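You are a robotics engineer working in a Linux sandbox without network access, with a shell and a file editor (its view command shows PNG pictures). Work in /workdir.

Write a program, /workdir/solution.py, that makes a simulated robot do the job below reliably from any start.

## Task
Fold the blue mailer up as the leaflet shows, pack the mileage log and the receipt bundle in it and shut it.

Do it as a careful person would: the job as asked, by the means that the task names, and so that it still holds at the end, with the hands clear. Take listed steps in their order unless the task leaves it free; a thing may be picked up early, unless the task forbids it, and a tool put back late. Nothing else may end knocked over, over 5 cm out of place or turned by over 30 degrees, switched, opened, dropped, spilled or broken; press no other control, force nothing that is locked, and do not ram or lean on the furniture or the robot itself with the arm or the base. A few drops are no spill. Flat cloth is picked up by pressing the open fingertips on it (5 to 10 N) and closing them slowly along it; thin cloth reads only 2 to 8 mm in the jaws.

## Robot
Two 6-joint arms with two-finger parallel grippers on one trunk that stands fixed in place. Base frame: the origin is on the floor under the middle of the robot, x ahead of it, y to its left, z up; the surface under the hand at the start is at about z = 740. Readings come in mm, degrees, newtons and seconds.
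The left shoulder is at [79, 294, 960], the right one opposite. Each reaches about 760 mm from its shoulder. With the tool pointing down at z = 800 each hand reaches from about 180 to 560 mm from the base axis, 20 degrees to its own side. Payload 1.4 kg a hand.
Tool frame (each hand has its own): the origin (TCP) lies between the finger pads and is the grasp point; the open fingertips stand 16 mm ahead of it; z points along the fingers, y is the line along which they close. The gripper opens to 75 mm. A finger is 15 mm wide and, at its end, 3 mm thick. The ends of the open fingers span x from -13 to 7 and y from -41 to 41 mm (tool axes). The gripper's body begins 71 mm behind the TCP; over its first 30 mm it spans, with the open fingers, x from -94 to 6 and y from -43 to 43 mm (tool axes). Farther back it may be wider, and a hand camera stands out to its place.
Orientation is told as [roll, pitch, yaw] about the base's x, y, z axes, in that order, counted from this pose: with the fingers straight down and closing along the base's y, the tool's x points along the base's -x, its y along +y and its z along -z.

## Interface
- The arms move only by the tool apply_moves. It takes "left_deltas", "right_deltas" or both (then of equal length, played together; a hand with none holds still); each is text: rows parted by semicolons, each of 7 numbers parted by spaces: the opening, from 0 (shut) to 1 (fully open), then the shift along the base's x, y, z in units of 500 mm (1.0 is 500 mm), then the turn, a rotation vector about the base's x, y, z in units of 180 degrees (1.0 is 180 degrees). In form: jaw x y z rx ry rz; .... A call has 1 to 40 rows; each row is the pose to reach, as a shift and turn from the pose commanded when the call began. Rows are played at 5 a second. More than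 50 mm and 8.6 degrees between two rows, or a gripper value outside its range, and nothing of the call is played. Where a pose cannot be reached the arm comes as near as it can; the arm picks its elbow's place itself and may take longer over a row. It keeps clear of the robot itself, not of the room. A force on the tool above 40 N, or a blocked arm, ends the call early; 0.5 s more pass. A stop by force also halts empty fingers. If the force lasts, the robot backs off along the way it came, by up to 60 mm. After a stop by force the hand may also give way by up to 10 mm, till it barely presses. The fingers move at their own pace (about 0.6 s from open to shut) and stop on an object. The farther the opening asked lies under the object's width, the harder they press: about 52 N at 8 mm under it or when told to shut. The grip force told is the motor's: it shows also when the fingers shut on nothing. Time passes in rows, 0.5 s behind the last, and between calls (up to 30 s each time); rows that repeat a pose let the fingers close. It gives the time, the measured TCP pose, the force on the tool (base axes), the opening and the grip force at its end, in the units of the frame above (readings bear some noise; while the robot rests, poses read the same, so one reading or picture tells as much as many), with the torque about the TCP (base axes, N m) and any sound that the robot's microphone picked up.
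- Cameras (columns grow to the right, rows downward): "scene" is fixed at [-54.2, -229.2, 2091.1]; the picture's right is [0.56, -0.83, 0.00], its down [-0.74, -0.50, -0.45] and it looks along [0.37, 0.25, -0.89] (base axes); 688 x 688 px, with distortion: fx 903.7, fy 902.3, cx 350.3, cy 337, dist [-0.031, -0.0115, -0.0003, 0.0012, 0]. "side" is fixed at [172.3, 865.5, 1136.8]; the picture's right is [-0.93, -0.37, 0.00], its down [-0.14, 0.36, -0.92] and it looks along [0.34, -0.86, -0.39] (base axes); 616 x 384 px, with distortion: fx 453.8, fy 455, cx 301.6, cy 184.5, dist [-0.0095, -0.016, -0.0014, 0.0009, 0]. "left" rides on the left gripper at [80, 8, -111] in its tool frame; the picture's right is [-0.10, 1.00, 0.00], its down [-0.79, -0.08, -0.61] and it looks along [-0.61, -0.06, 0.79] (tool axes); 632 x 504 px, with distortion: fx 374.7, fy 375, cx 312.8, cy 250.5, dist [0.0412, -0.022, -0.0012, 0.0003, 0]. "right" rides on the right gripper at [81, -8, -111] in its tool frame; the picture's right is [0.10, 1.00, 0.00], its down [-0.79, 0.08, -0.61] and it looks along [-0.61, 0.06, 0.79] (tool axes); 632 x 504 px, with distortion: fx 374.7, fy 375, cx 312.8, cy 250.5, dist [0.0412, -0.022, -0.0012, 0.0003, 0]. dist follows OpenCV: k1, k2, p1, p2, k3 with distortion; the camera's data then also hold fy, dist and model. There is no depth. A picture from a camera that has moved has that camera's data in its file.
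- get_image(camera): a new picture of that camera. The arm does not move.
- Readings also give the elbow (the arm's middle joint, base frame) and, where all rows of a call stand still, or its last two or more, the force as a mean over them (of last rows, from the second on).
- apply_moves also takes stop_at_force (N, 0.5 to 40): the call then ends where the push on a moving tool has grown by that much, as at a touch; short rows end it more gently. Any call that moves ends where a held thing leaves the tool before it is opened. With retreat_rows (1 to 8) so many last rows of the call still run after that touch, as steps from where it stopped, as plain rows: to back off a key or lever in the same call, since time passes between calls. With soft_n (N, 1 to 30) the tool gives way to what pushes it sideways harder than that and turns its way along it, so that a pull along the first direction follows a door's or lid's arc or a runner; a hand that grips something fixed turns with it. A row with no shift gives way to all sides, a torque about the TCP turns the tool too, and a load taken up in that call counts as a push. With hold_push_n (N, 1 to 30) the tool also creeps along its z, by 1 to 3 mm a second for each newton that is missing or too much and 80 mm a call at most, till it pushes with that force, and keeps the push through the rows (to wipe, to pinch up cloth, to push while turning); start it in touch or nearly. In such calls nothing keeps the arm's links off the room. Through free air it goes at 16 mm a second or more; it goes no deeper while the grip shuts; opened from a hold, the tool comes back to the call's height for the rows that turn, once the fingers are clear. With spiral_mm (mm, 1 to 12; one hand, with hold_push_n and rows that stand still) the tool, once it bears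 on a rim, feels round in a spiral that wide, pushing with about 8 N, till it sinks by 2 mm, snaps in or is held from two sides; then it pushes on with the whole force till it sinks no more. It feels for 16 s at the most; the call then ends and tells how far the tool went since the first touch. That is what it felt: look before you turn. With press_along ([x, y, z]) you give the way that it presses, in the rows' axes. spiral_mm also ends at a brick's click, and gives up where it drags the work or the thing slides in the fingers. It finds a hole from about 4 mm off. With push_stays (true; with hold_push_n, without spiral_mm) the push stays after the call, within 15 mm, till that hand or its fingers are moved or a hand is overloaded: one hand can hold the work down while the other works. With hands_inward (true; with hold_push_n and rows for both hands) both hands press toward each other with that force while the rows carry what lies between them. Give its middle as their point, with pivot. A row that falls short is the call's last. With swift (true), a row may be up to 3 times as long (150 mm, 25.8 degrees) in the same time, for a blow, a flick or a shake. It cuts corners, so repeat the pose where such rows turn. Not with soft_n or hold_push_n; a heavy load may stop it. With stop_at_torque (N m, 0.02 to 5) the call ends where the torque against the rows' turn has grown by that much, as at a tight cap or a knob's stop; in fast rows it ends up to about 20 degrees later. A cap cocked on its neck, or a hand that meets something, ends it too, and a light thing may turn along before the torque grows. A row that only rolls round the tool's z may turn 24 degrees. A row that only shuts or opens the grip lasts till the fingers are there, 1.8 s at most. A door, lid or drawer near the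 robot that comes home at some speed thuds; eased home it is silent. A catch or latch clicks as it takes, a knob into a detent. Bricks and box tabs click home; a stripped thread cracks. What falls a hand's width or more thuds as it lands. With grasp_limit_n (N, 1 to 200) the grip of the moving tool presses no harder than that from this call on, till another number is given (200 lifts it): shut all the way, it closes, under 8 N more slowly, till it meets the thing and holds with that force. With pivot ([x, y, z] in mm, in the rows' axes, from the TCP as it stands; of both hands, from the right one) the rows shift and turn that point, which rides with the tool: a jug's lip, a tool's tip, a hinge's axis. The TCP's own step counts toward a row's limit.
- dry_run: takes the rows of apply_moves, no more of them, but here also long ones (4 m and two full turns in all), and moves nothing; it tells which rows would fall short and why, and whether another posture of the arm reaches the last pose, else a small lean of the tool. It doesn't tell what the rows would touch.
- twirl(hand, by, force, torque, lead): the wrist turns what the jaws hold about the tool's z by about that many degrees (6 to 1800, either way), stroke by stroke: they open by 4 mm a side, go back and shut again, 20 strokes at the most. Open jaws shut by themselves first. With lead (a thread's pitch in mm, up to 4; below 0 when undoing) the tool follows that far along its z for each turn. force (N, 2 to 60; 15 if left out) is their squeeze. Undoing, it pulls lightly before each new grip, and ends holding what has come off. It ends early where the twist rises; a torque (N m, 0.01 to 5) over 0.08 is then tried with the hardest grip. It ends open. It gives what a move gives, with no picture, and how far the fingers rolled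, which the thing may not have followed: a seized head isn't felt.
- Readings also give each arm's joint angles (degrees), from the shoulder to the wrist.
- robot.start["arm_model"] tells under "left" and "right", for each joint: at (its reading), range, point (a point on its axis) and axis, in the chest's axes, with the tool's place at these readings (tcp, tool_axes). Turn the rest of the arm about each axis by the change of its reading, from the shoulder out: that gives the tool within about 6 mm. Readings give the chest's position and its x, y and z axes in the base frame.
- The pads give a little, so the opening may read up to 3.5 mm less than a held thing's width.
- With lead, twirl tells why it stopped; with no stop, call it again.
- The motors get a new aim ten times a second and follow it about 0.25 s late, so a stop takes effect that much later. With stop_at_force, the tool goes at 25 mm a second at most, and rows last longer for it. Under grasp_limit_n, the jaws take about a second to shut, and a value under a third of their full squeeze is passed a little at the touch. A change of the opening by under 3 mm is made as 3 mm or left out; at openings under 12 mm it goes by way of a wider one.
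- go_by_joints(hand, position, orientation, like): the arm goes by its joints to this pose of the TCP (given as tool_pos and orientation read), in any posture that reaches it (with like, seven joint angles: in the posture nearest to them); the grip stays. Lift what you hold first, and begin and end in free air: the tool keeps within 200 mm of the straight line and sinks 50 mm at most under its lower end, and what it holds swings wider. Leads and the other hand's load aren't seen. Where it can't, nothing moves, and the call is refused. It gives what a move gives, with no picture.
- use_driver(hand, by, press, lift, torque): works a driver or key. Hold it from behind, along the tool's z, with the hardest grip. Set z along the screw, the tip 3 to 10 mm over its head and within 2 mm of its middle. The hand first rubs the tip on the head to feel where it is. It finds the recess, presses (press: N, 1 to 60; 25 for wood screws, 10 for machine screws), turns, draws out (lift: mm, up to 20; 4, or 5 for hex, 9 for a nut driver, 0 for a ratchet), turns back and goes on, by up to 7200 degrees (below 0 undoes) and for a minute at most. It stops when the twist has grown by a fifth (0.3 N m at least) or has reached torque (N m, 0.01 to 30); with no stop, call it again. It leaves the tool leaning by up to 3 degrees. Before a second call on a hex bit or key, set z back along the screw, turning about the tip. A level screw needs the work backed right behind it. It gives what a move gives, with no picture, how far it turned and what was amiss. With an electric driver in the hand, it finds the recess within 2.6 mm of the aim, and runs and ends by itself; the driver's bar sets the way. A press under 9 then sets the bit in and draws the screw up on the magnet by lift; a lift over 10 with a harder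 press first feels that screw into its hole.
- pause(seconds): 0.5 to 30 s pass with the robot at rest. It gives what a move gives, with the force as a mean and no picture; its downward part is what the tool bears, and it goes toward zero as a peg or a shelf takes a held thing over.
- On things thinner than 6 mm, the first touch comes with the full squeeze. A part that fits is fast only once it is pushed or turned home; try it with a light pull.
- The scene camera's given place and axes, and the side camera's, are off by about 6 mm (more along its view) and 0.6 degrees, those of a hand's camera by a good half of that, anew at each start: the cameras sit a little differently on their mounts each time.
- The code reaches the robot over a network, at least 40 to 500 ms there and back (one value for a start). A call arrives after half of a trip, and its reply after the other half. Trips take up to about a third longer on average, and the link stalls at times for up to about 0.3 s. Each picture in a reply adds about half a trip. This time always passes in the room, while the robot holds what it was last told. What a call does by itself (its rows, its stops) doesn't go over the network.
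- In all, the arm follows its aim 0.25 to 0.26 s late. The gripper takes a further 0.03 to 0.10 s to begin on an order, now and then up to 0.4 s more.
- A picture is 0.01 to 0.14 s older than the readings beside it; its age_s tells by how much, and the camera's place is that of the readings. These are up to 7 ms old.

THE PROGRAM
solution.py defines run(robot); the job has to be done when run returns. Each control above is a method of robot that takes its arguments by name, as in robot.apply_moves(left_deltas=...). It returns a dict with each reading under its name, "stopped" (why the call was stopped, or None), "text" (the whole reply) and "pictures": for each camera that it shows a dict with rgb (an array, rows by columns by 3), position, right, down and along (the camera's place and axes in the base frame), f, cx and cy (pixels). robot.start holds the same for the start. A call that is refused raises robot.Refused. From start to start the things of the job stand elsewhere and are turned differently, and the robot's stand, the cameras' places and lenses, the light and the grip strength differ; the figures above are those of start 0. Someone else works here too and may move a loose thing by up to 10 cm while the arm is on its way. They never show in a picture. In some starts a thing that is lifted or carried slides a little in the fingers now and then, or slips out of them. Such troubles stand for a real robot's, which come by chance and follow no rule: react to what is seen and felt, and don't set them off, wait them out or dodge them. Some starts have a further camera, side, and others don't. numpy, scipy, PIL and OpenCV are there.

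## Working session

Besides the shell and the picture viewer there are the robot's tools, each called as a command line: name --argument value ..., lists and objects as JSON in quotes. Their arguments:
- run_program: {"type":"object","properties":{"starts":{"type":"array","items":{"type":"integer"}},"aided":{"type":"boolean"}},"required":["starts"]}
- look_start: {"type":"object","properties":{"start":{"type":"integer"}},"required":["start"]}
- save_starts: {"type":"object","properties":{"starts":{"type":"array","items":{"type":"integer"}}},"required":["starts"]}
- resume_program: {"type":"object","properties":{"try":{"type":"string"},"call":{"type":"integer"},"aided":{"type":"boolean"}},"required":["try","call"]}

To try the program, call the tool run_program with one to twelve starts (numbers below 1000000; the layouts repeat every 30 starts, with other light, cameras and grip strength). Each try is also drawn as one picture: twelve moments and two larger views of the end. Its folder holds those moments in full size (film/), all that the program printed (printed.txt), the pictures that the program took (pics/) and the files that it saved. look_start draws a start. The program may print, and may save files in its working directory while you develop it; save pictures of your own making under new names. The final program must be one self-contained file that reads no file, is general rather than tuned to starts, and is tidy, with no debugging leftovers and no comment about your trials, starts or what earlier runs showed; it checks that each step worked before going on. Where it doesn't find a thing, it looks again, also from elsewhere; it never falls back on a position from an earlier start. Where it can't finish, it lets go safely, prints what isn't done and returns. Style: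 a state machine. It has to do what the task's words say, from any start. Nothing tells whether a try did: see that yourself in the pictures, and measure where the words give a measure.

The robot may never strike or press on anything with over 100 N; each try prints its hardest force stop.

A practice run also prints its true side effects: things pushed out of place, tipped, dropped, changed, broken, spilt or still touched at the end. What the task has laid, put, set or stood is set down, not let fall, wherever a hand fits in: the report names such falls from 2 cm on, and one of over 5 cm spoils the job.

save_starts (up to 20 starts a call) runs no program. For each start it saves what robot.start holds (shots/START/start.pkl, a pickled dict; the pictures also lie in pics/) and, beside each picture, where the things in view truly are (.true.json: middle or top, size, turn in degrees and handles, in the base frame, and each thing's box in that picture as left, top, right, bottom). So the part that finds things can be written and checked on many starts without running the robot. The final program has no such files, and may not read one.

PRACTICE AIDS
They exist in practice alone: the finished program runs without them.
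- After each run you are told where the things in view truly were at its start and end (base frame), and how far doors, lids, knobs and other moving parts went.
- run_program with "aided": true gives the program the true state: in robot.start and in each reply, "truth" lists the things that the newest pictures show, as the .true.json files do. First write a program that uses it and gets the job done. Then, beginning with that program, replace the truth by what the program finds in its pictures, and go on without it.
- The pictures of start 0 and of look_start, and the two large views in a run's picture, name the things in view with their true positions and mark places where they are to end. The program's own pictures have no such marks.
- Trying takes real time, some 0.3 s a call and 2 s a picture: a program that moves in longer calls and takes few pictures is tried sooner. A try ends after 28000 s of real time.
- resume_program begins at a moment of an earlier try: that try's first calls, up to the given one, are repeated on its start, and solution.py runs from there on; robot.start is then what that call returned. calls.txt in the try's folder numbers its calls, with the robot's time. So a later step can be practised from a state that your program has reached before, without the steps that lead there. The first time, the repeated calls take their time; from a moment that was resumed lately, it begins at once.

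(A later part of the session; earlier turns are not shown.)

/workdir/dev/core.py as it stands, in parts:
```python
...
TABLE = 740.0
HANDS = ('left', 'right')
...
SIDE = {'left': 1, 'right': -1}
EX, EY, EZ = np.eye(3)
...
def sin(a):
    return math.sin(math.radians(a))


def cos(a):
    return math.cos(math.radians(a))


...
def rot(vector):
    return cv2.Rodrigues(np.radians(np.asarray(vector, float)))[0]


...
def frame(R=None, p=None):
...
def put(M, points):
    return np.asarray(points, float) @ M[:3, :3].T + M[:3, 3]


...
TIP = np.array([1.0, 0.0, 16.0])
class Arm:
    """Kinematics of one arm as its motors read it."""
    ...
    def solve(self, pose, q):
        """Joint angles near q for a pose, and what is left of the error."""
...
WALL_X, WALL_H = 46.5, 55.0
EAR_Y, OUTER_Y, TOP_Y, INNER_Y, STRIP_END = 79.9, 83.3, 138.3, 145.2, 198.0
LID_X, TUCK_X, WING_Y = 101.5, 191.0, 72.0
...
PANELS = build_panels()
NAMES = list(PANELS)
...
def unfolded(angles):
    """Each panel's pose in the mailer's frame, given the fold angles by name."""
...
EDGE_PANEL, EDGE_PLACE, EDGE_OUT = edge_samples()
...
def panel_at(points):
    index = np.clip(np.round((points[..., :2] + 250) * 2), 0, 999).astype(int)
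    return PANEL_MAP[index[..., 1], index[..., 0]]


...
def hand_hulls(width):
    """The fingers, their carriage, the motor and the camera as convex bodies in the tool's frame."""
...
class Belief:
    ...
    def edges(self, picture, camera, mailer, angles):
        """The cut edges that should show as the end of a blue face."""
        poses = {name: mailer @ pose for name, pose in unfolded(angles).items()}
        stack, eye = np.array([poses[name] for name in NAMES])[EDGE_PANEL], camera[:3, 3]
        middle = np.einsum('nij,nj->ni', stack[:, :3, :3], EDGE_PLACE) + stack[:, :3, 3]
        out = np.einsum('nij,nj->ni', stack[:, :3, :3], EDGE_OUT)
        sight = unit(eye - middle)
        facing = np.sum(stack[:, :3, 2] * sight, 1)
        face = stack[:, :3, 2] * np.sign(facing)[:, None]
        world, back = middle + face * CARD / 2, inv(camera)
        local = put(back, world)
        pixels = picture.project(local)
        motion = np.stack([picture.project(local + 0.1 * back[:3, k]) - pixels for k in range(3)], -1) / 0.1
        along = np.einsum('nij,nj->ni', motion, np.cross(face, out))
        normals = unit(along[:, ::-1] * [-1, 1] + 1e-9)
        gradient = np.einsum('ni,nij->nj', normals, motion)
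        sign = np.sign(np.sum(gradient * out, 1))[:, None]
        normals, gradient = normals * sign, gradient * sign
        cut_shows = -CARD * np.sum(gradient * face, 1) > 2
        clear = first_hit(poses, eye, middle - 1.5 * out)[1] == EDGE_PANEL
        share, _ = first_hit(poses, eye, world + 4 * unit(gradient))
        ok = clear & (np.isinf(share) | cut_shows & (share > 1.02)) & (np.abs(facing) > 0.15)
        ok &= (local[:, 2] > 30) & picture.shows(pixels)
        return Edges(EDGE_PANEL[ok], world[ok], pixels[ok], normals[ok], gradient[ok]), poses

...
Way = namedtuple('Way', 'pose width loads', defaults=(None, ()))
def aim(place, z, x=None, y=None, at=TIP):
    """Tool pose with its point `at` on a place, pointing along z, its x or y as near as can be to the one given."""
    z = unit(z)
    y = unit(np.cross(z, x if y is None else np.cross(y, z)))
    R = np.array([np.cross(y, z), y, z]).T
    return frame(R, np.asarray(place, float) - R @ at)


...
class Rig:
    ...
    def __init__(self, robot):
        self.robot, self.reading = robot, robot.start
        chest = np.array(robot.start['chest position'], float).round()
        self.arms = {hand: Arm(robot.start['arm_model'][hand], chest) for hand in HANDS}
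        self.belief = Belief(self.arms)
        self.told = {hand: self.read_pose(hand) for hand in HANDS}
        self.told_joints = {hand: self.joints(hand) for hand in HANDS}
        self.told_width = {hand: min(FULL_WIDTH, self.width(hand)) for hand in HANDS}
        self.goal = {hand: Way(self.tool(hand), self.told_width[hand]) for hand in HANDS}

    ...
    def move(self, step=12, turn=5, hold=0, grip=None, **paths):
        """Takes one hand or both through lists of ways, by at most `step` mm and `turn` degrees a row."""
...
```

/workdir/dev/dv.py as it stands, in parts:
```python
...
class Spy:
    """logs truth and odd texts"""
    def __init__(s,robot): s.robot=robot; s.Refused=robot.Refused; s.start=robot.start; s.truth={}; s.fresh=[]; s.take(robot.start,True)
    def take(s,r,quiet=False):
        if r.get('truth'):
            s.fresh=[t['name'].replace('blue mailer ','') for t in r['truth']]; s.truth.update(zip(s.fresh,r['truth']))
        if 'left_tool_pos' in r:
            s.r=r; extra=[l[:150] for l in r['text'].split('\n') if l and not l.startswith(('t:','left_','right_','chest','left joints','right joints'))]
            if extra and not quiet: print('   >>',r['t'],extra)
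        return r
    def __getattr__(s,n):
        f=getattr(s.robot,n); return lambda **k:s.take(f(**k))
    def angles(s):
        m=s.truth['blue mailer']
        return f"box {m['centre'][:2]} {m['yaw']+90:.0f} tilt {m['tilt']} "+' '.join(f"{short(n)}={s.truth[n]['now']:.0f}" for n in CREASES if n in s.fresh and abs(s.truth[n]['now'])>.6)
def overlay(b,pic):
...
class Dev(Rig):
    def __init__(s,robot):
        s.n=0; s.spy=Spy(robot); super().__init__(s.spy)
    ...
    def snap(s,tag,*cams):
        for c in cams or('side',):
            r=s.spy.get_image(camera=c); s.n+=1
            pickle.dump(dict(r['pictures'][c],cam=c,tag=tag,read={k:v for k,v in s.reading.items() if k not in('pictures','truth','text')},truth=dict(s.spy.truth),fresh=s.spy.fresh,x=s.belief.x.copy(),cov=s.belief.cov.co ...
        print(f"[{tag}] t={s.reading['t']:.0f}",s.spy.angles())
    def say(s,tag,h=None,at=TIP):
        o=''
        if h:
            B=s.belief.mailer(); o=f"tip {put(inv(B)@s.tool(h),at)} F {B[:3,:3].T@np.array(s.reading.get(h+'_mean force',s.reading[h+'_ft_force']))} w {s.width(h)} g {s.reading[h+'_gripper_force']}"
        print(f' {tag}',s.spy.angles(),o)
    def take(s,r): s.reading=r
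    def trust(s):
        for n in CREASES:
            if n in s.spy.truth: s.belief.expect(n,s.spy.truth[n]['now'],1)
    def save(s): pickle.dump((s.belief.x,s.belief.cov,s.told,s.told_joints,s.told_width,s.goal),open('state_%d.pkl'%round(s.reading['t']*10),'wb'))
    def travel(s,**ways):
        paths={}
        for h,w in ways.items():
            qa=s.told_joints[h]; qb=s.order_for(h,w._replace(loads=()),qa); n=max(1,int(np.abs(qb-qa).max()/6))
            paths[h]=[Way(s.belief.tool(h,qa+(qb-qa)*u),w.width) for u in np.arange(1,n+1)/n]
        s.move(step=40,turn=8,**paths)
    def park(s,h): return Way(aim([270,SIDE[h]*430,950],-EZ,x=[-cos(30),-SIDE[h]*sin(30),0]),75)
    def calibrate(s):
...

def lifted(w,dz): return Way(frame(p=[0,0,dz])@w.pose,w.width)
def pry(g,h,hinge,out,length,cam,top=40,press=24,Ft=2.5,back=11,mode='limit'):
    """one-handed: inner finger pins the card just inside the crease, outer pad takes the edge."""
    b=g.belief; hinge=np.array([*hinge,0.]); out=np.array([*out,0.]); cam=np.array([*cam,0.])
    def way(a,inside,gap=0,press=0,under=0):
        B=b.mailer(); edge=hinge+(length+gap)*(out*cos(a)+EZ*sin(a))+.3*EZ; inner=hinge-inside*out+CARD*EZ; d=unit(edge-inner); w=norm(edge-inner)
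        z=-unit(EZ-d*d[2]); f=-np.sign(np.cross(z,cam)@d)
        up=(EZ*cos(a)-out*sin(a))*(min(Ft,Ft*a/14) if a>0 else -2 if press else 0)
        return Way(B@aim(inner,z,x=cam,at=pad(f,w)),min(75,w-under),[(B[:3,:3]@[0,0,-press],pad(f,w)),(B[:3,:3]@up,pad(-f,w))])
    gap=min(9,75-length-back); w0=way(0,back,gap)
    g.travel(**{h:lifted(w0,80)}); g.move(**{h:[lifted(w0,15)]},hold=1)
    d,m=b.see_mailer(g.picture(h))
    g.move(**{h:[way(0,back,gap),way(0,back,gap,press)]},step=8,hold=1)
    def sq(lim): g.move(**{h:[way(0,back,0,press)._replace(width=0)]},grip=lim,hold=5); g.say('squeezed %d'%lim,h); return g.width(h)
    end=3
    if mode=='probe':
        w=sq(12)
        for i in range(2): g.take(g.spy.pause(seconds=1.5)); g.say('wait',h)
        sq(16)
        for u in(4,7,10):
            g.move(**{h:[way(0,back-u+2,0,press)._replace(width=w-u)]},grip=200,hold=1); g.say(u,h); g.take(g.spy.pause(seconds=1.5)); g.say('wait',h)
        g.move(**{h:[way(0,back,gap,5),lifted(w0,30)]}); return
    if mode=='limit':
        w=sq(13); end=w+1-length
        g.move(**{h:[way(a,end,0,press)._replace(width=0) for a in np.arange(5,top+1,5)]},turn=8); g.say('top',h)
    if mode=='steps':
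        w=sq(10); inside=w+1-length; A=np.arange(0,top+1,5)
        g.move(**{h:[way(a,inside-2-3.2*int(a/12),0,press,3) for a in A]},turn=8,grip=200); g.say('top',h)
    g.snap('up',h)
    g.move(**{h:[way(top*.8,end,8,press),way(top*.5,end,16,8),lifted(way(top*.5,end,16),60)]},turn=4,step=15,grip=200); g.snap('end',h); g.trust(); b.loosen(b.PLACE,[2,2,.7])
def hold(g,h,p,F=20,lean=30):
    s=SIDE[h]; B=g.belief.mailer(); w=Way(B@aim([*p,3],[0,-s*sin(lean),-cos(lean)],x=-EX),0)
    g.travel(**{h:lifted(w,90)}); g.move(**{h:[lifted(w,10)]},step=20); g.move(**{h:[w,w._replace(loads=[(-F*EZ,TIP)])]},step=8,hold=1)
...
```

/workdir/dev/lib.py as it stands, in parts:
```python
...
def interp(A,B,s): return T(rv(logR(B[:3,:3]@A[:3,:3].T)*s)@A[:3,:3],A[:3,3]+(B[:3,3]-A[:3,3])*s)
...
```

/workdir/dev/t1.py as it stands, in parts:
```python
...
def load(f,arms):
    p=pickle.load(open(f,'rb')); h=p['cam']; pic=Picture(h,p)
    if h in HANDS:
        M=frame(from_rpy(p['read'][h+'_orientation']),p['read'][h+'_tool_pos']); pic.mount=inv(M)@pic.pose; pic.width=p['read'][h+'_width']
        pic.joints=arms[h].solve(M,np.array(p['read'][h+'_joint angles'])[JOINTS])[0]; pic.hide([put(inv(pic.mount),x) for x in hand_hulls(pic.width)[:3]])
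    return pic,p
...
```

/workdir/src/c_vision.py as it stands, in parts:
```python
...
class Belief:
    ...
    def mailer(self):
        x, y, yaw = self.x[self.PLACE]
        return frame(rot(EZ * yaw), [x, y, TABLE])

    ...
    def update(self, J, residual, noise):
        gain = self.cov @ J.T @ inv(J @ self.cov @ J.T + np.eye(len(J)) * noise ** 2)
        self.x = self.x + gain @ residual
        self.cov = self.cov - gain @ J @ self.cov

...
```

View /workdir/pics/v.png

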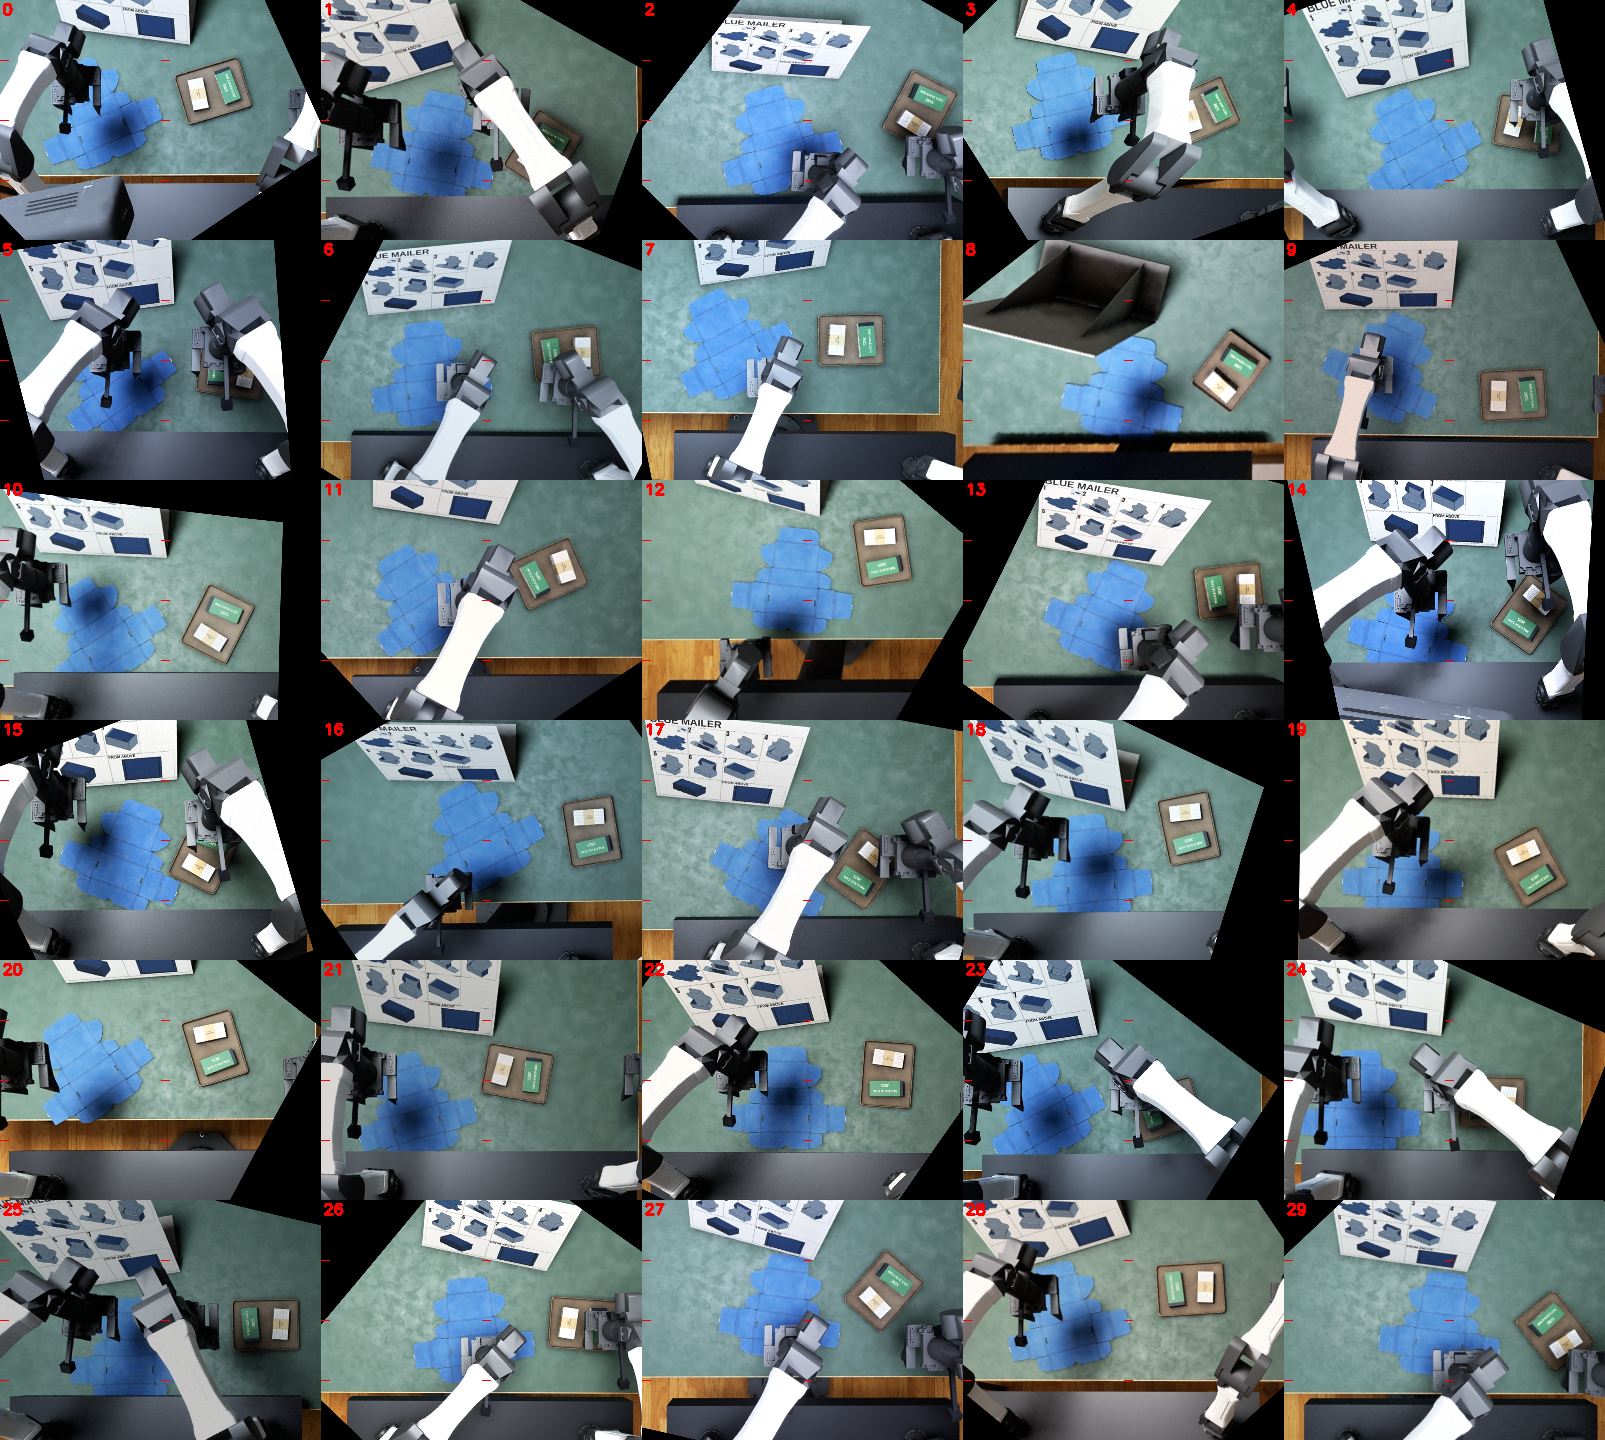

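```bash
cd /workdir/dev; cat > clear.py <<'E'
from core import *
from scipy.spatial import ConvexHull
import pickle,functools
np.set_printoptions(precision=1,suppress=True,linewidth=200)
def short(n): return ''.join(w[0] for w in n.split())
def card_samples(step=5):
    g=np.stack(np.meshgrid(np.arange(-102,242,step),np.arange(-200,201,step)),-1).reshape(-1,2).astype(float)
    k=panel_at(g); P=np.c_[g[k!=255],np.full((k!=255).sum(),1.5)]
    return np.r_[k[k!=255],EDGE_PANEL],np.vstack([P,EDGE_PLACE])
CK,CP=card_samples()
def card(angles):
    po=unfolded(angles); S=np.array([po[n] for n in NAMES])[CK]
    return np.einsum('nij,nj->ni',S[:,:3,:3],CP)+S[:,:3,3]
@functools.cache
def planes(w): return [np.unique(ConvexHull(h).equations.round(4),axis=0) for h in hand_hulls(w)]
def gaps(pose,w,angles):
    P=put(inv(pose),card(angles)); D=np.array([(P@e[:,:3].T+e[:,3]).max(1) for e in planes(round(w))])-1.5
    out={n:(D[:,CK==k].min(),'ffbmc'[D[:,CK==k].min(1).argmin()]) for k,n in enumerate(NAMES)}
    out['Table']=(min(put(pose,h)[:,2].min() for h in hand_hulls(w)[2:]),'b')
    return out
def show(tag,pose,w,angles,lim=12):
    g=gaps(pose,w,angles); return f"{tag}: "+' '.join(f"{short(n)}={d:.0f}{c}" for n,(d,c) in g.items() if d<lim)
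S=pickle.load(open('/workdir/shots/27/start.pkl','rb')); chest=np.array(S['chest position']).round()
ARMS={h:Arm(S['arm_model'][h],chest) for h in HANDS}
def ik(h,pose,q=None):
    a=ARMS[h]
    if q is None: q=a.solve(aim([300,SIDE[h]*200,900],-EZ,x=-EX),a.at)[0]
    q,e=a.solve(pose,q); return q,e
def box(x,y,yaw): return frame(rot(EZ*yaw),[x,y,TABLE])
def draw(items,angles,size=330):
    """items: list of (pose,w)"""
    tiles=[]
    for R in (np.array([[0,-1,0],[-1,0,0]]),np.array([[1,0,0],[0,0,-1]]),np.array([[0,-1,0],[0,0,-1]])):
        im=np.full((size,size,3),255,np.uint8); k=size/460; o=np.array([size/2,size*.6 if R[1,0] else size*.85])
        f=lambda P:(P@R.T*k+o).astype(np.int32)
        po=unfolded(angles)
        for n in NAMES: cv2.polylines(im,[f(put(po[n],np.c_[PANELS[n].outline,0*PANELS[n].outline[:,0]+1.5]))],True,(200,80,0),1,cv2.LINE_AA)
        for (pose,w),c in zip(items,((0,0,200),(0,130,0),(0,0,0))):
            for h in hand_hulls(w): cv2.polylines(im,[cv2.convexHull(f(put(pose,h)))],True,c,1,cv2.LINE_AA)
        tiles.append(im)
    return np.hstack(tiles)
def lean(tilt,az,cam):
    """tool leaning by tilt toward azimuth az (0 = +X, 90 = +Y), camera toward azimuth cam"""
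    return rot(tilt*np.array([-sin(az),cos(az),0]))@aim([0,0,0],-EZ,x=[cos(cam),sin(cam),0])[:3,:3]
def at(p,R,a=TIP): return frame(R,np.array(p,float)-R@a)
E
python3 - <<'E'
from clear import *
print(ARMS['left'].limits.tolist())
import itertools
# pusher under the back wall's left end
for a in (15,30,45,60,75,90,105):
    d=np.array([cos(a),0,sin(a)]); n=np.array([-sin(a),0,cos(a)])
    p=np.array([WALL_X,68,1.5])+42*d-4*n; res=[]
    for tilt,az,cam in itertools.product(range(20,66,5),range(45,166,15),range(60,301,15)):
        M=at(p,lean(tilt,az,cam))
        g=gaps(M,0,{'back wall':a,'left back ear':60})
        sc=min(g['left lid wing'][0],g['lid'][0],g['Table'][0]-10,g['back wall'][0]+12,g['left back ear'][0]+8,g['tuck flap'][0])
        res.append((round(sc,1),tilt,az,cam))
    res.sort(reverse=True); print(a,res[:7])
E
```

```text
[[-148.0, 173.0], [-88.0, 118.0], [2.0, 175.0], [-88.0, 88.0], [2.0, 178.0], [-118.0, 118.0]]
15 [(np.float64(10.3), 25, 165, 90), (np.float64(10.2), 35, 135, 90), (np.float64(10.2), 25, 150, 90), (np.float64(10.1), 30, 150, 90), (np.float64(10.1), 30, 135, 90), (np.float64(10.0), 30, 165, 90), (np.float64(9.9), 20, 165, 90)]
30 [(np.float64(10.2), 45, 150, 90), (np.float64(10.1), 40, 165, 90), (np.float64(10.0), 40, 150, 90), (np.float64(9.9), 45, 165, 90), (np.float64(9.8), 50, 150, 90), (np.float64(9.8), 35, 165, 90), (np.float64(9.7), 45, 150, 75)]
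45 [(np.float64(9.9), 60, 165, 90), (np.float64(9.9), 60, 150, 75), (np.float64(9.9), 55, 150, 75), (np.float64(9.8), 55, 165, 75), (np.float64(9.7), 55, 165, 90), (np.float64(9.5), 65, 165, 90), (np.float64(9.5), 60, 165, 75)]
60 [(np.float64(9.6), 65, 165, 75), (np.float64(9.4), 65, 150, 75), (np.float64(8.9), 60, 165, 75), (np.float64(8.8), 65, 165, 90), (np.float64(8.7), 60, 150, 75), (np.float64(8.2), 65, 150, 60), (np.float64(8.2), 60, 150, 60)]
75 [(np.float64(7.4), 65, 165, 75), (np.float64(7.1), 65, 150, 75), (np.float64(6.5), 60, 165, 75), (np.float64(6.4), 65, 165, 90), (np.float64(6.3), 65, 150, 60), (np.float64(6.1), 60, 150, 75), (np.float64(6.0), 60, 150, 60)]
90 [(np.float64(8.6), 65, 45, 105), (np.float64(8.2), 65, 45, 120), (np.float64(7.9), 60, 45, 105), (np.float64(7.0), 55, 45, 105), (np.float64(6.9), 65, 60, 120), (np.float64(6.9), 65, 60, 105), (np.float64(6.6), 60, 45, 120)]
105 [(np.float64(10.5), 65, 45, 105), (np.float64(9.9), 65, 45, 120), (np.float64(9.9), 60, 45, 105), (np.float64(9.4), 55, 45, 105), (np.float64(9.1), 65, 60, 120), (np.float64(8.9), 65, 60, 105), (np.float64(8.9), 65, 45, 90)]
```

```bash
cd /workdir/dev; python3 - <<'E'
import re
s=open('dv.py').read()
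s=s.replace("def __init__(s,robot): s.robot=robot;","def __init__(s,robot): s.calls=0; s.robot=robot;")
s=s.replace("f=getattr(s.robot,n); return lambda **k:s.take(f(**k))","f=getattr(s.robot,n)\n        def call(**k):\n            s.calls+=1; return s.take(f(**k))\n        return call")
s=re.sub(r"    def save\(s\).*\n",'''    def save(s,tag):
        d={k:v for k,v in s.__dict__.items() if k not in('robot','spy')}; d['reading']={k:v for k,v in s.reading.items() if k!='pictures'}
        pickle.dump((d,s.spy.calls,s.spy.truth),open(f'state_{tag}.pkl','wb')); print('CP',tag,'call',s.spy.calls)
    @classmethod
    def load(cls,robot,run,tag):
        import glob
        s=cls.__new__(cls); s.robot=s.spy=Spy(robot)
        d,s.spy.calls,s.spy.truth=pickle.load(open(glob.glob(f'/workdir/runs/{run}*/state_{tag}.pkl')[0],'rb')); s.__dict__.update(d); return s
    def look(s,tag='',cam='side'):
        s.spy.get_image(camera=cam)
    def w(s,place,R,width=None,at=TIP,loads=()):
        B=s.belief.mailer(); return Way(B@frame(R,np.array(place,float)-R@at),width,[(B[:3,:3]@np.array(f,float),a) for f,a in loads])
''',s)
s=s.replace("def lifted(w,dz)","""def lean(tilt,az,cam):
    return rot(tilt*np.array([-sin(az),cos(az),0]))@aim([0,0,0],-EZ,x=[cos(cam),sin(cam),0])[:3,:3]
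def moment(a,peak,k):
    peak=max(a,peak); return k*(a-max(0,.6*(peak-15)))
def lifted(w,dz)""")
s=s[:s.index('def hold(')]+'''def hold(g,h,p,R,F=25,width=0,up=90):
    w=g.w([*p,3],R,width)
    g.travel(**{h:lifted(w,up)}); g.move(**{h:[lifted(w,10)]},step=20); g.move(**{h:[w,w._replace(loads=[(-F*EZ,TIP)])]},step=8,hold=1)
def unhold(g,h,up=90):
    w=g.goal[h]; g.move(**{h:[lifted(w,0),lifted(w,up)]},step=15); g.travel(**{h:g.park(h)})
'''
open('dv.py','w').write(s)
E
cat > exp.py <<'E'
from dv import *
def run(robot):
    g=Dev(robot); g.calibrate(); b=g.belief; g.save('cal')
    pry(g,'left',(69,EAR_Y),(0,1),42.1,(-1,0),mode='limit',back=8,press=30,top=50)
    g.travel(left=g.park('left')); g.save('ear')
    hold(g,'right',(-22,45),lean(25,270,270),25); g.say('hold','right')
    h='left'; R=lean(50,90,180)
    def at(a,Y=87,r=35,load=1):
        d=np.array([cos(a),0,sin(a)]); n=np.array([-sin(a),0,cos(a)])
        p=np.array([WALL_X,Y,1.5])+r*d-5*n*min(1,a/60)
        return g.w(p,R,0,loads=[(n*load*moment(a,0,5.5)/r,TIP)])
    w=at(0,130); g.travel(left=lifted(w,80)); g.move(left=[lifted(w,10),w,at(0,100),at(0)],step=6,hold=2); g.snap('under',h,'side'); g.say('in',h); p=0
    for a in range(15,106,15):
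        g.move(left=[at(x) for x in np.arange(p+5,a+1,5)],step=5,hold=2); g.snap('',h) if a in(45,105) else g.look(); g.say(a,h); p=a
    g.move(left=[at(x,load=max(0,(x-55)/50)) for x in np.arange(100,44,-5)]+[at(45,135,load=0)],step=5); g.snap('end',h,'side')
    g.trust(); g.save('A')
E
cat > /workdir/lg <<'E'
#!/bin/bash
d=$(ls -d /workdir/runs/* | tail -1); echo $d; cat $d/log.txt
E
chmod +x /workdir/lg
```

```text
(no output)
```

run_program --starts '[27]' --aided true

```text
start 27: the program ran to its end; ended at 111 s after 59 calls; force stops 0; side effects: records box is still touched; picture: runs/020_start27/film.png
truly, at the start (base frame, mm): blue mailer middle [377.0, 93.0, 741.0], turned -98.0 degrees; mileage log middle [536.0, -284.0, 752.0], turned -127.0 degrees; blue mailer inside top [381.0, 93.0, 743.0], turned -98.0 degrees; receipt bundle middle [461.0, -219.0, 752.0], turned -136.0 degrees; blue mailer front wall middle [304.0, 103.0, 741.0], turned to 0.0 degrees (shut 90.0, open 0.0); blue mailer right front ear middle [292.0, 4.0, 741.0], turned to -0.0 degrees (shut 90.0, open 0.0); blue mailer right outer wall middle [362.0, -17.0, 741.0], turned to -0.0 degrees (shut 90.0, open 0.0); blue mailer left front ear middle [319.0, 202.0, 741.0], turned to -0.0 degrees (shut 90.0, open 0.0); blue mailer back wall middle [451.0, 83.0, 741.0], turned to -0.0 degrees (shut 90.0, open 0.0); blue mailer left outer wall middle [392.0, 203.0, 741.0], turned to -0.0 degrees (shut 90.0, open 0.0); blue mailer right wall top middle [358.0, -47.0, 741.0], turned to -0.0 degrees (shut 90.0, open 0.0); blue mailer right back ear middle [436.0, -15.0, 741.0], turned to 0.0 degrees (shut 90.0, open 0.0); blue mailer left wall top middle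 [396.0, 234.0, 741.0], turned to -0.0 degrees (shut 90.0, open 0.0); blue mailer right inner wall middle [354.0, -77.0, 741.0], turned to -0.0 degrees (shut 90.0, open 0.0); blue mailer left back ear middle [462.0, 183.0, 741.0], turned to 0.0 degrees (shut 90.0, open 0.0); blue mailer left inner wall middle [400.0, 264.0, 741.0], turned to -0.0 degrees (shut 90.0, open 0.0)
truly, at the end (base frame, mm): blue mailer middle [377.0, 93.0, 741.0], turned -98.0 degrees; mileage log middle [536.0, -284.0, 752.0], turned -127.0 degrees; blue mailer inside top [381.0, 92.0, 743.0], turned -98.0 degrees; receipt bundle middle [461.0, -219.0, 752.0], turned -136.0 degrees; blue mailer left back ear middle [462.0, 178.0, 752.0], turned to 33.1 degrees (shut 90.0, open 0.0); blue mailer front wall middle [304.0, 103.0, 741.0], turned to 0.0 degrees (shut 90.0, open 0.0); blue mailer left front ear middle [319.0, 201.0, 742.0], turned to 0.0 degrees (shut 90.0, open 0.0); blue mailer left outer wall middle [392.0, 203.0, 742.0], turned to 0.2 degrees (shut 90.0, open 0.0); blue mailer left wall top middle [397.0, 233.0, 742.0], turned to 0.0 degrees (shut 90.0, open 0.0); blue mailer left inner wall middle [401.0, 263.0, 742.0], turned to -0.0 degrees (shut 90.0, open 0.0); blue mailer left lid wing middle [535.0, 163.0, 742.0], turned to 0.4 degrees (shut 90.0, open 0.0); blue mailer back wall middle [451.0, 82.0, 742.0], turned to 0.1 degrees (shut 90.0, open 0.0); blue mailer right front ear middle [292.0, 3.0, 742.0], turned to 0.0 degrees (shut 90.0, open 0.0); blue mailer right outer wall middle [362.0, -17.0, 742.0], turned to 0.0 degrees (shut 90.0, open 0.0); blue mailer lid middle [522.0, 73.0, 742.0], turned to 0.1 degrees (shut 90.0, open 0.0); blue mailer right back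 ear middle [435.0, -16.0, 742.0], turned to 0.0 degrees (shut 90.0, open 0.0)
truly, parts that move: blue mailer front wall turns from 90 (shut) to 0 (open) degrees: 0 at the start, 0 to 0 on the way, 0 at the end; blue mailer right front ear turns from 90 (shut) to 0 (open) degrees: -0 at the start, -0 to -0 on the way, 0 at the end; blue mailer right outer wall turns from 90 (shut) to 0 (open) degrees: -0 at the start, -0 to -0 on the way, 0 at the end; blue mailer left front ear turns from 90 (shut) to 0 (open) degrees: -0 at the start, -0 to -0 on the way, 0 at the end; blue mailer back wall turns from 90 (shut) to 0 (open) degrees: -0 at the start, -0 to 3.1 on the way, 0.1 at the end; blue mailer left outer wall turns from 90 (shut) to 0 (open) degrees: -0 at the start, -0 to 0.2 on the way, 0.2 at the end; blue mailer right wall top turns from 90 (shut) to 0 (open) degrees: -0 at the start, -0 to -0 on the way, 0 at the end; blue mailer right back ear turns from 90 (shut) to 0 (open) degrees: 0 at the start, 0 to 0 on the way, 0 at the end
```

```bash
/workdir/lg; tail -2 $(ls -d /workdir/runs/* | tail -1)/calls.txt
```

```text
/workdir/runs/020_start27
left 145 145 [362.3  90.7  -7.5] [ 0.4 -0.7  1.6  1.5 -0.1  0.1] [-1.  -1.1 -8.9] lag [ 0.4 -2.3  1.7]
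right 141 141 [369.3  93.1  -6.9] [ 1.1 -2.   2.8 -2.   1.  -1.2] [ 1.9 -3.3 10. ] lag [-0.7  2.1  3.6]
CP cal call 25
 squeezed 13 box [377.0, 95.0] -8 tilt 0  tip [64.6 99.7 -4.2] F [-0.  -0.6 29.3] w 48.3 g 10.2
 top box [377.0, 95.0] -8 tilt 0 lbe=47 tip [69.1 89.5 13.7] F [ 3.6 -1.7 26.6] w 40.8 g 6.1
[up] t=60 box [377.0, 95.0] -8 tilt 0 lbe=46
[end] t=64 box [377.0, 93.0] -8 tilt 0 lbe=15
CP ear call 35
 hold box [377.0, 93.0] -8 tilt 0 lbe=15 tip [-27.9  36.6   2. ] F [-0.3 -1.  25.6] w 0.0 g 41.7
[under] t=88 box [377.0, 93.0] -8 tilt 0 lbe=34
 in box [377.0, 93.0] -8 tilt 0 lbe=34 tip [83.9 96.4  1.4] F [2.6 4.1 0.7] w 0.0 g 41.5
 15 box [377.0, 93.0] -8 tilt 0 bw=2 lbe=51 tip [80. 87. 10.] F [ 2.1  1.4 -2.3] w 0.0 g 41.5
 30 box [377.0, 93.0] -8 tilt 0 bw=3 lbe=58 tip [74.2 88.1 15.9] F [ 3.6  2.7 -3.4] w 0.0 g 41.3
[] t=94 box [377.0, 93.0] -8 tilt 0 bw=2 lbe=74
 45 box [377.0, 93.0] -8 tilt 0 bw=2 lbe=74 tip [63.4 87.  26.5] F [ 2.   1.4 -1.4] w 0.0 g 41.3
 60 box [377.0, 93.0] -8 tilt 0 lbe=84 tip [46.  83.5 34.7] F [ 2.   1.3 -1.3] w 0.0 g 41.2
 75 box [377.0, 93.0] -8 tilt 0 lbe=43 tip [29.2 80.4 38.4] F [ 2.2  0.9 -1. ] w 0.0 g 41.1
 90 box [377.0, 93.0] -8 tilt 0 lbe=43 tip [11.4 81.4 36.7] F [ 1.7  0.9 -0.7] w 0.0 g 41.6
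[] t=103 box [377.0, 93.0] -8 tilt 0 lbe=43
 105 box [377.0, 93.0] -8 tilt 0 lbe=43 tip [-5.2 83.8 30. ] F [ 2.1  0.5 -0.5] w 0.0 g 41.4
[end] t=110 box [377.0, 93.0] -8 tilt 0 lbe=33
CP A call 59
58 110.5 s get_image
59 110.7 s get_image
```

```bash
cd /workdir/dev; sed -i "s/def pry(g,h,hinge,out,length,cam,top=40,press=24,Ft=2.5,back=11,mode='limit'):/def pry(g,h,hinge,out,length,cam,top=40,press=24,Ft=2.5,back=11,mode='limit',lim=13,gap=9):/; s/w=sq(13); end=w+1-length/w=sq(lim); end=w+1-length/; s/gap=min(9,75-length-back)/gap=min(gap,75-length-back)/" dv.py
cat > exp.py <<'E'
from dv import *
def run(robot):
    g=Dev.load(robot,'020','cal'); b=g.belief
    pry(g,'left',(WALL_X,89),(1,0),52.7,(0,1),mode='limit',back=8,press=30,top=40,lim=16,gap=6)
    pry(g,'left',(WALL_X,89),(1,0),52.7,(0,1),mode='limit',back=8,press=30,top=40,lim=20,gap=6,Ft=4)
E
```

```text
(no output)
```

resume_program --try "020_start27" --call 25 --aided true

```text
start 27: the program ran to its end; ended at 63 s after 6 calls; force stops 0; side effects: records box left side is still touched; picture: runs/021_start27/film.png
truly, at the start (base frame, mm): blue mailer middle [377.0, 93.0, 741.0], turned -98.0 degrees; mileage log middle [536.0, -284.0, 752.0], turned -127.0 degrees; blue mailer inside top [381.0, 93.0, 743.0], turned -98.0 degrees; receipt bundle middle [461.0, -219.0, 752.0], turned -136.0 degrees; blue mailer front wall middle [304.0, 103.0, 741.0], turned to 0.0 degrees (shut 90.0, open 0.0); blue mailer right front ear middle [292.0, 4.0, 741.0], turned to -0.0 degrees (shut 90.0, open 0.0); blue mailer right outer wall middle [362.0, -17.0, 741.0], turned to -0.0 degrees (shut 90.0, open 0.0); blue mailer left front ear middle [319.0, 202.0, 741.0],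 turned to -0.0 degrees (shut 90.0, open 0.0); blue mailer back wall middle [451.0, 83.0, 741.0], turned to -0.0 degrees (shut 90.0, open 0.0); blue mailer left outer wall middle [392.0, 203.0, 741.0], turned to -0.0 degrees (shut 90.0, open 0.0); blue mailer right wall top middle [358.0, -47.0, 741.0], turned to -0.0 degrees (shut 90.0, open 0.0); blue mailer right back ear middle [436.0, -15.0, 741.0], turned to 0.0 degrees (shut 90.0, open 0.0); blue mailer left wall top middle [396.0, 234.0, 741.0], turned to -0.0 degrees (shut 90.0, open 0.0); blue mailer right inner wall middle [354.0, -77.0, 741.0], turned to -0.0 degrees (shut 90.0, open 0.0); blue mailer left back ear middle [462.0, 183.0, 741.0], turned to 0.0 degrees (shut 90.0, open 0.0); blue mailer left inner wall middle [400.0, 264.0, 741.0], turned to -0.0 degrees (shut 90.0, open 0.0)
truly, at the end (base frame, mm): blue mailer middle [383.0, 93.0, 742.0], turned -98.0 degrees; mileage log middle [536.0, -284.0, 752.0], turned -127.0 degrees; blue mailer inside top [387.0, 92.0, 743.0], turned -98.0 degrees; receipt bundle middle [461.0, -219.0, 752.0], turned -136.0 degrees; blue mailer left back ear middle [468.0, 182.0, 742.0], turned to 0.6 degrees (shut 90.0, open 0.0); blue mailer left outer wall middle [398.0, 203.0, 742.0], turned to -0.0 degrees (shut 90.0, open 0.0); blue mailer left wall top middle [402.0, 234.0, 742.0], turned to 0.0 degrees (shut 90.0, open 0.0); blue mailer back wall middle [457.0, 83.0, 742.0], turned to -0.3 degrees (shut 90.0, open 0.0); blue mailer left inner wall middle [406.0, 263.0, 742.0], turned to -0.0 degrees (shut 90.0, open 0.0); blue mailer left lid wing middle [541.0, 164.0, 742.0], turned to 0.0 degrees (shut 90.0, open 0.0); blue mailer left front ear middle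 [325.0, 202.0, 742.0], turned to 0.1 degrees (shut 90.0, open 0.0); blue mailer lid middle [528.0, 73.0, 742.0], turned to 0.4 degrees (shut 90.0, open 0.0); blue mailer front wall middle [310.0, 103.0, 742.0], turned to 0.0 degrees (shut 90.0, open 0.0); blue mailer right back ear middle [442.0, -16.0, 742.0], turned to -0.0 degrees (shut 90.0, open 0.0); blue mailer tuck flap middle [596.0, 64.0, 742.0], turned to 0.0 degrees (shut 90.0, open 0.0); blue mailer right outer wall middle [368.0, -17.0, 742.0], turned to -0.0 degrees (shut 90.0, open 0.0)
truly, parts that move: blue mailer front wall turns from 90 (shut) to 0 (open) degrees: 0 at the start, 0 to 0 on the way, 0 at the end; blue mailer right front ear turns from 90 (shut) to 0 (open) degrees: -0 at the start, -0 to -0 on the way, -0 at the end; blue mailer right outer wall turns from 90 (shut) to 0 (open) degrees: -0 at the start, -0 to -0 on the way, -0 at the end; blue mailer left front ear turns from 90 (shut) to 0 (open) degrees: -0 at the start, -0 to 0.1 on the way, 0.1 at the end; blue mailer back wall turns from 90 (shut) to 0 (open) degrees: -0 at the start, -0.3 to -0 on the way, -0.3 at the end; blue mailer left outer wall turns from 90 (shut) to 0 (open) degrees: -0 at the start, -0 to -0 on the way, -0 at the end; blue mailer right wall top turns from 90 (shut) to 0 (open) degrees: -0 at the start, -0 to -0 on the way, -0 at the end; blue mailer right back ear turns from 90 (shut) to 0 (open) degrees: 0 at the start, 0 to 0 on the way, -0 at the end
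```

```bash
/workdir/lg; tail -2 $(ls -d /workdir/runs/* | tail -1)/calls.txt
```

```text
/workdir/runs/021_start27
 squeezed 16 box [377.0, 93.0] -8 tilt 0  tip [71.9 88.1 -3.2] F [-1.7  0.1 28.8] w 47.5 g 15.8
   >> 63.4 ['stops so far: 1', 'stopped in row 16 (left hand): the arm was blocked; the commanded pose is now the measured one']
v/dv.py", line 112, in pry
    g.move(**{h:[way(a,end,0,press)._replace(width=0) for a in np.arange(5,top+1,5)]},turn=8); g.say('top',h)
    ~~~~~~^^^^^^^^^^^^^^^^^^^^^^^^^^^^^^^^^^^^^^^^^^^^^^^^^^^^^^^^^^^^^^^^^^^^^^^^^^^^^^^^^^^
  File "/workdir/dev/core.py", line 587, in move
    self.play({hand: rows[hand][first:first + 40] for hand in paths}, grip)
    ~~~~~~~~~^^^^^^^^^^^^^^^^^^^^^^^^^^^^^^^^^^^^^^^^^^^^^^^^^^^^^^^^^^^^^^
  File "/workdir/dev/core.py", line 604, in play
    raise Trouble(f'a move was cut short: {self.reading["stopped"] or "out of reach"}')
core.Trouble: a move was cut short: stopped in row 16 (left hand): the arm was blocked; the commanded pose is now the measured one

30 59.0 s apply_moves
31 63.4 s apply_moves
```

```bash
cd /workdir/dev; cat > exp.py <<'E'
from dv import *
def run(robot):
    g=Dev.load(robot,'020','cal'); b=g.belief
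    pry(g,'left',(WALL_X,89),(1,0),52.7,(0,1),mode='limit',back=15,press=30,top=40,lim=13,gap=5)
    g.save('one')
    pry(g,'left',(WALL_X,89),(1,0),52.7,(0,1),mode='limit',back=15,press=30,top=40,lim=13,gap=5,Ft=4)
E
```

```text
(no output)
```

resume_program --try "020_start27" --call 25 --aided true

```text
start 27: the program ran to its end; ended at 85 s after 18 calls; force stops 0; side effects: none; picture: runs/022_start27/film.png
truly, at the start (base frame, mm): blue mailer middle [377.0, 93.0, 741.0], turned -98.0 degrees; mileage log middle [536.0, -284.0, 752.0], turned -127.0 degrees; blue mailer inside top [381.0, 93.0, 743.0], turned -98.0 degrees; receipt bundle middle [461.0, -219.0, 752.0], turned -136.0 degrees; blue mailer front wall middle [304.0, 103.0, 741.0], turned to 0.0 degrees (shut 90.0, open 0.0); blue mailer right front ear middle [292.0, 4.0, 741.0], turned to -0.0 degrees (shut 90.0, open 0.0); blue mailer right outer wall middle [362.0, -17.0, 741.0], turned to -0.0 degrees (shut 90.0, open 0.0); blue mailer left front ear middle [319.0, 202.0, 741.0], turned to -0.0 degrees (shut 90.0, open 0.0); blue mailer back wall middle [451.0, 83.0, 741.0], turned to -0.0 degrees (shut 90.0, open 0.0); blue mailer left outer wall middle [392.0, 203.0, 741.0], turned to -0.0 degrees (shut 90.0, open 0.0); blue mailer right wall top middle [358.0, -47.0, 741.0], turned to -0.0 degrees (shut 90.0, open 0.0); blue mailer right back ear middle [436.0, -15.0, 741.0], turned to 0.0 degrees (shut 90.0, open 0.0); blue mailer left wall top middle [396.0, 234.0, 741.0], turned to -0.0 degrees (shut 90.0, open 0.0); blue mailer right inner wall middle [354.0, -77.0, 741.0], turned to -0.0 degrees (shut 90.0, open 0.0); blue mailer left back ear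 middle [462.0, 183.0, 741.0], turned to 0.0 degrees (shut 90.0, open 0.0); blue mailer left inner wall middle [400.0, 264.0, 741.0], turned to -0.0 degrees (shut 90.0, open 0.0)
truly, at the end (base frame, mm): blue mailer middle [369.0, 98.0, 742.0], turned -95.0 degrees; mileage log middle [536.0, -284.0, 752.0], turned -127.0 degrees; blue mailer inside top [373.0, 97.0, 743.0], turned -95.0 degrees; receipt bundle middle [461.0, -219.0, 752.0], turned -136.0 degrees; blue mailer left back ear middle [451.0, 190.0, 742.0], turned to 0.2 degrees (shut 90.0, open 0.0); blue mailer left lid wing middle [524.0, 175.0, 742.0], turned to -0.0 degrees (shut 90.0, open 0.0); blue mailer left outer wall middle [380.0, 208.0, 742.0], turned to -0.0 degrees (shut 90.0, open 0.0); blue mailer back wall middle [443.0, 90.0, 742.0], turned to -0.0 degrees (shut 90.0, open 0.0); blue mailer left wall top middle [383.0, 239.0, 742.0], turned to 0.0 degrees (shut 90.0, open 0.0); blue mailer lid middle [515.0, 83.0, 742.0], turned to 0.1 degrees (shut 90.0, open 0.0); blue mailer left inner wall middle [386.0, 269.0, 742.0], turned to 0.0 degrees (shut 90.0, open 0.0); blue mailer left front ear middle [307.0, 204.0, 742.0], turned to 0.1 degrees (shut 90.0, open 0.0); blue mailer tuck flap middle [583.0, 77.0, 742.0], turned to -0.0 degrees (shut 90.0, open 0.0); blue mailer front wall middle [296.0, 105.0, 742.0], turned to 0.0 degrees (shut 90.0, open 0.0); blue mailer right back ear middle [432.0, -9.0, 742.0], turned to 0.0 degrees (shut 90.0, open 0.0); blue mailer right lid wing middle [506.0, -8.0, 742.0], turned to -0.0 degrees (shut 90.0, open 0.0)
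truly, parts that move: blue mailer front wall turns from 90 (shut) to 0 (open) degrees: 0 at the start, 0 to 0 on the way, 0 at the end; blue mailer right front ear turns from 90 (shut) to 0 (open) degrees: -0 at the start, -0 to -0 on the way, -0 at the end; blue mailer right outer wall turns from 90 (shut) to 0 (open) degrees: -0 at the start, -0 to -0 on the way, -0 at the end; blue mailer left front ear turns from 90 (shut) to 0 (open) degrees: -0 at the start, -0 to 0.1 on the way, 0.1 at the end; blue mailer back wall turns from 90 (shut) to 0 (open) degrees: -0 at the start, -0 to -0 on the way, -0 at the end; blue mailer left outer wall turns from 90 (shut) to 0 (open) degrees: -0 at the start, -0 to 0.1 on the way, -0 at the end; blue mailer right wall top turns from 90 (shut) to 0 (open) degrees: -0 at the start, -0 to -0 on the way, -0 at the end; blue mailer right back ear turns from 90 (shut) to 0 (open) degrees: 0 at the start, 0 to 0 on the way, 0 at the end
```

```bash
/workdir/lg; cd /workdir; python3 dev/sheet.py -n 3 -w 500
```

```text
/workdir/runs/022_start27
 squeezed 13 box [377.0, 93.0] -8 tilt 0  tip [68.8 88.4 -2.8] F [-1.5 -0.3 29.2] w 57.8 g 0.7
 top box [378.0, 93.0] -8 tilt 0  tip [33.8 86.8 -2.8] F [ 2.3 -0.8 22.7] w 0.0 g 24.8
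[up] t=62 box [378.0, 93.0] -8 tilt 0 
[end] t=67 box [375.0, 94.0] -7 tilt 0 
CP one call 34
 squeezed 13 box [375.0, 94.0] -7 tilt 0  tip [71.7 84.6 -1.9] F [-3.2 -0.3 28.7] w 62.4 g 8.0
 top box [376.0, 94.0] -7 tilt 0  tip [35.6 84.8 -1.1] F [ 0.5 -3.7 23.7] w 2.4 g 0.1
[up] t=80 box [376.0, 94.0] -7 tilt 0 
[end] t=84 box [369.0, 98.0] -5 tilt 0 
/workdir/runs/022_start27
```

View /workdir/pics/v.png

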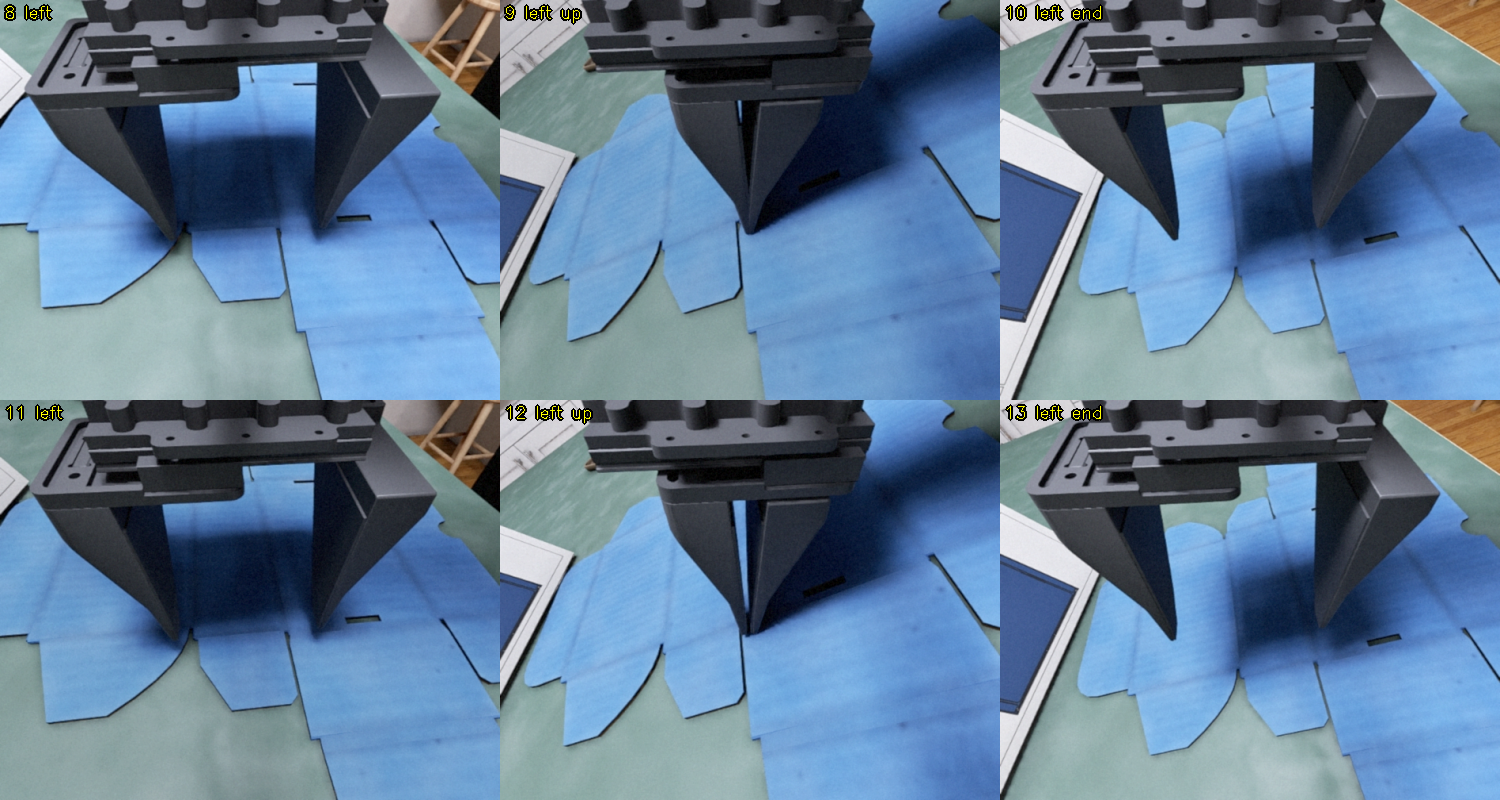

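```bash
cd /workdir/dev; cat > exp.py <<'E'
from dv import *
def run(robot):
    g=Dev.load(robot,'020','cal'); b=g.belief
    pry(g,'left',(156,WING_Y),(0,1),45.5,(-1,0),mode='limit',back=10,press=30,top=45)
    g.travel(left=g.park('left')); g.save('wing')
    hold(g,'right',(-22,30),lean(25,270,270),25,width=44); g.say('hold','right')
    h='left'
    def at(a,Y=None,load=1):
        r=np.interp(a,(0,40,70),(100,100,68)); Y=Y or np.interp(a,(10,50),(100,60))
        R=lean(np.interp(a,(0,30),(52,62)),np.interp(a,(20,60,100),(90,75,80)),180)
        d=np.array([cos(a),0,sin(a)]); n=np.array([-sin(a),0,cos(a)])
        p=np.array([WALL_X,Y,1.5])+r*d-5*n*min(1,a/60)
        return g.w(p,R,0,loads=[(n*load*moment(a,0,5.5)/r,TIP)])
    w=at(0,130); g.travel(left=lifted(w,80)); g.move(left=[lifted(w,10),w,at(0,110),at(0,96)],step=6,hold=2); g.snap('under',h,'side'); g.say('in',h); p=0
    for a in range(15,106,15):
        g.move(left=[at(x) for x in np.arange(p+5,a+1,5)],step=8,hold=2); g.snap('',h,'side') if a in(45,105) else g.look(); g.say(a,h); p=a
    g.save('top')
    g.move(left=[at(x,load=max(0,(x-55)/50)) for x in np.arange(100,39,-5)]+[at(40,150,load=0)],step=8); g.snap('end',h,'side')
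    g.trust(); g.save('A')
E
```

```text
(no output)
```

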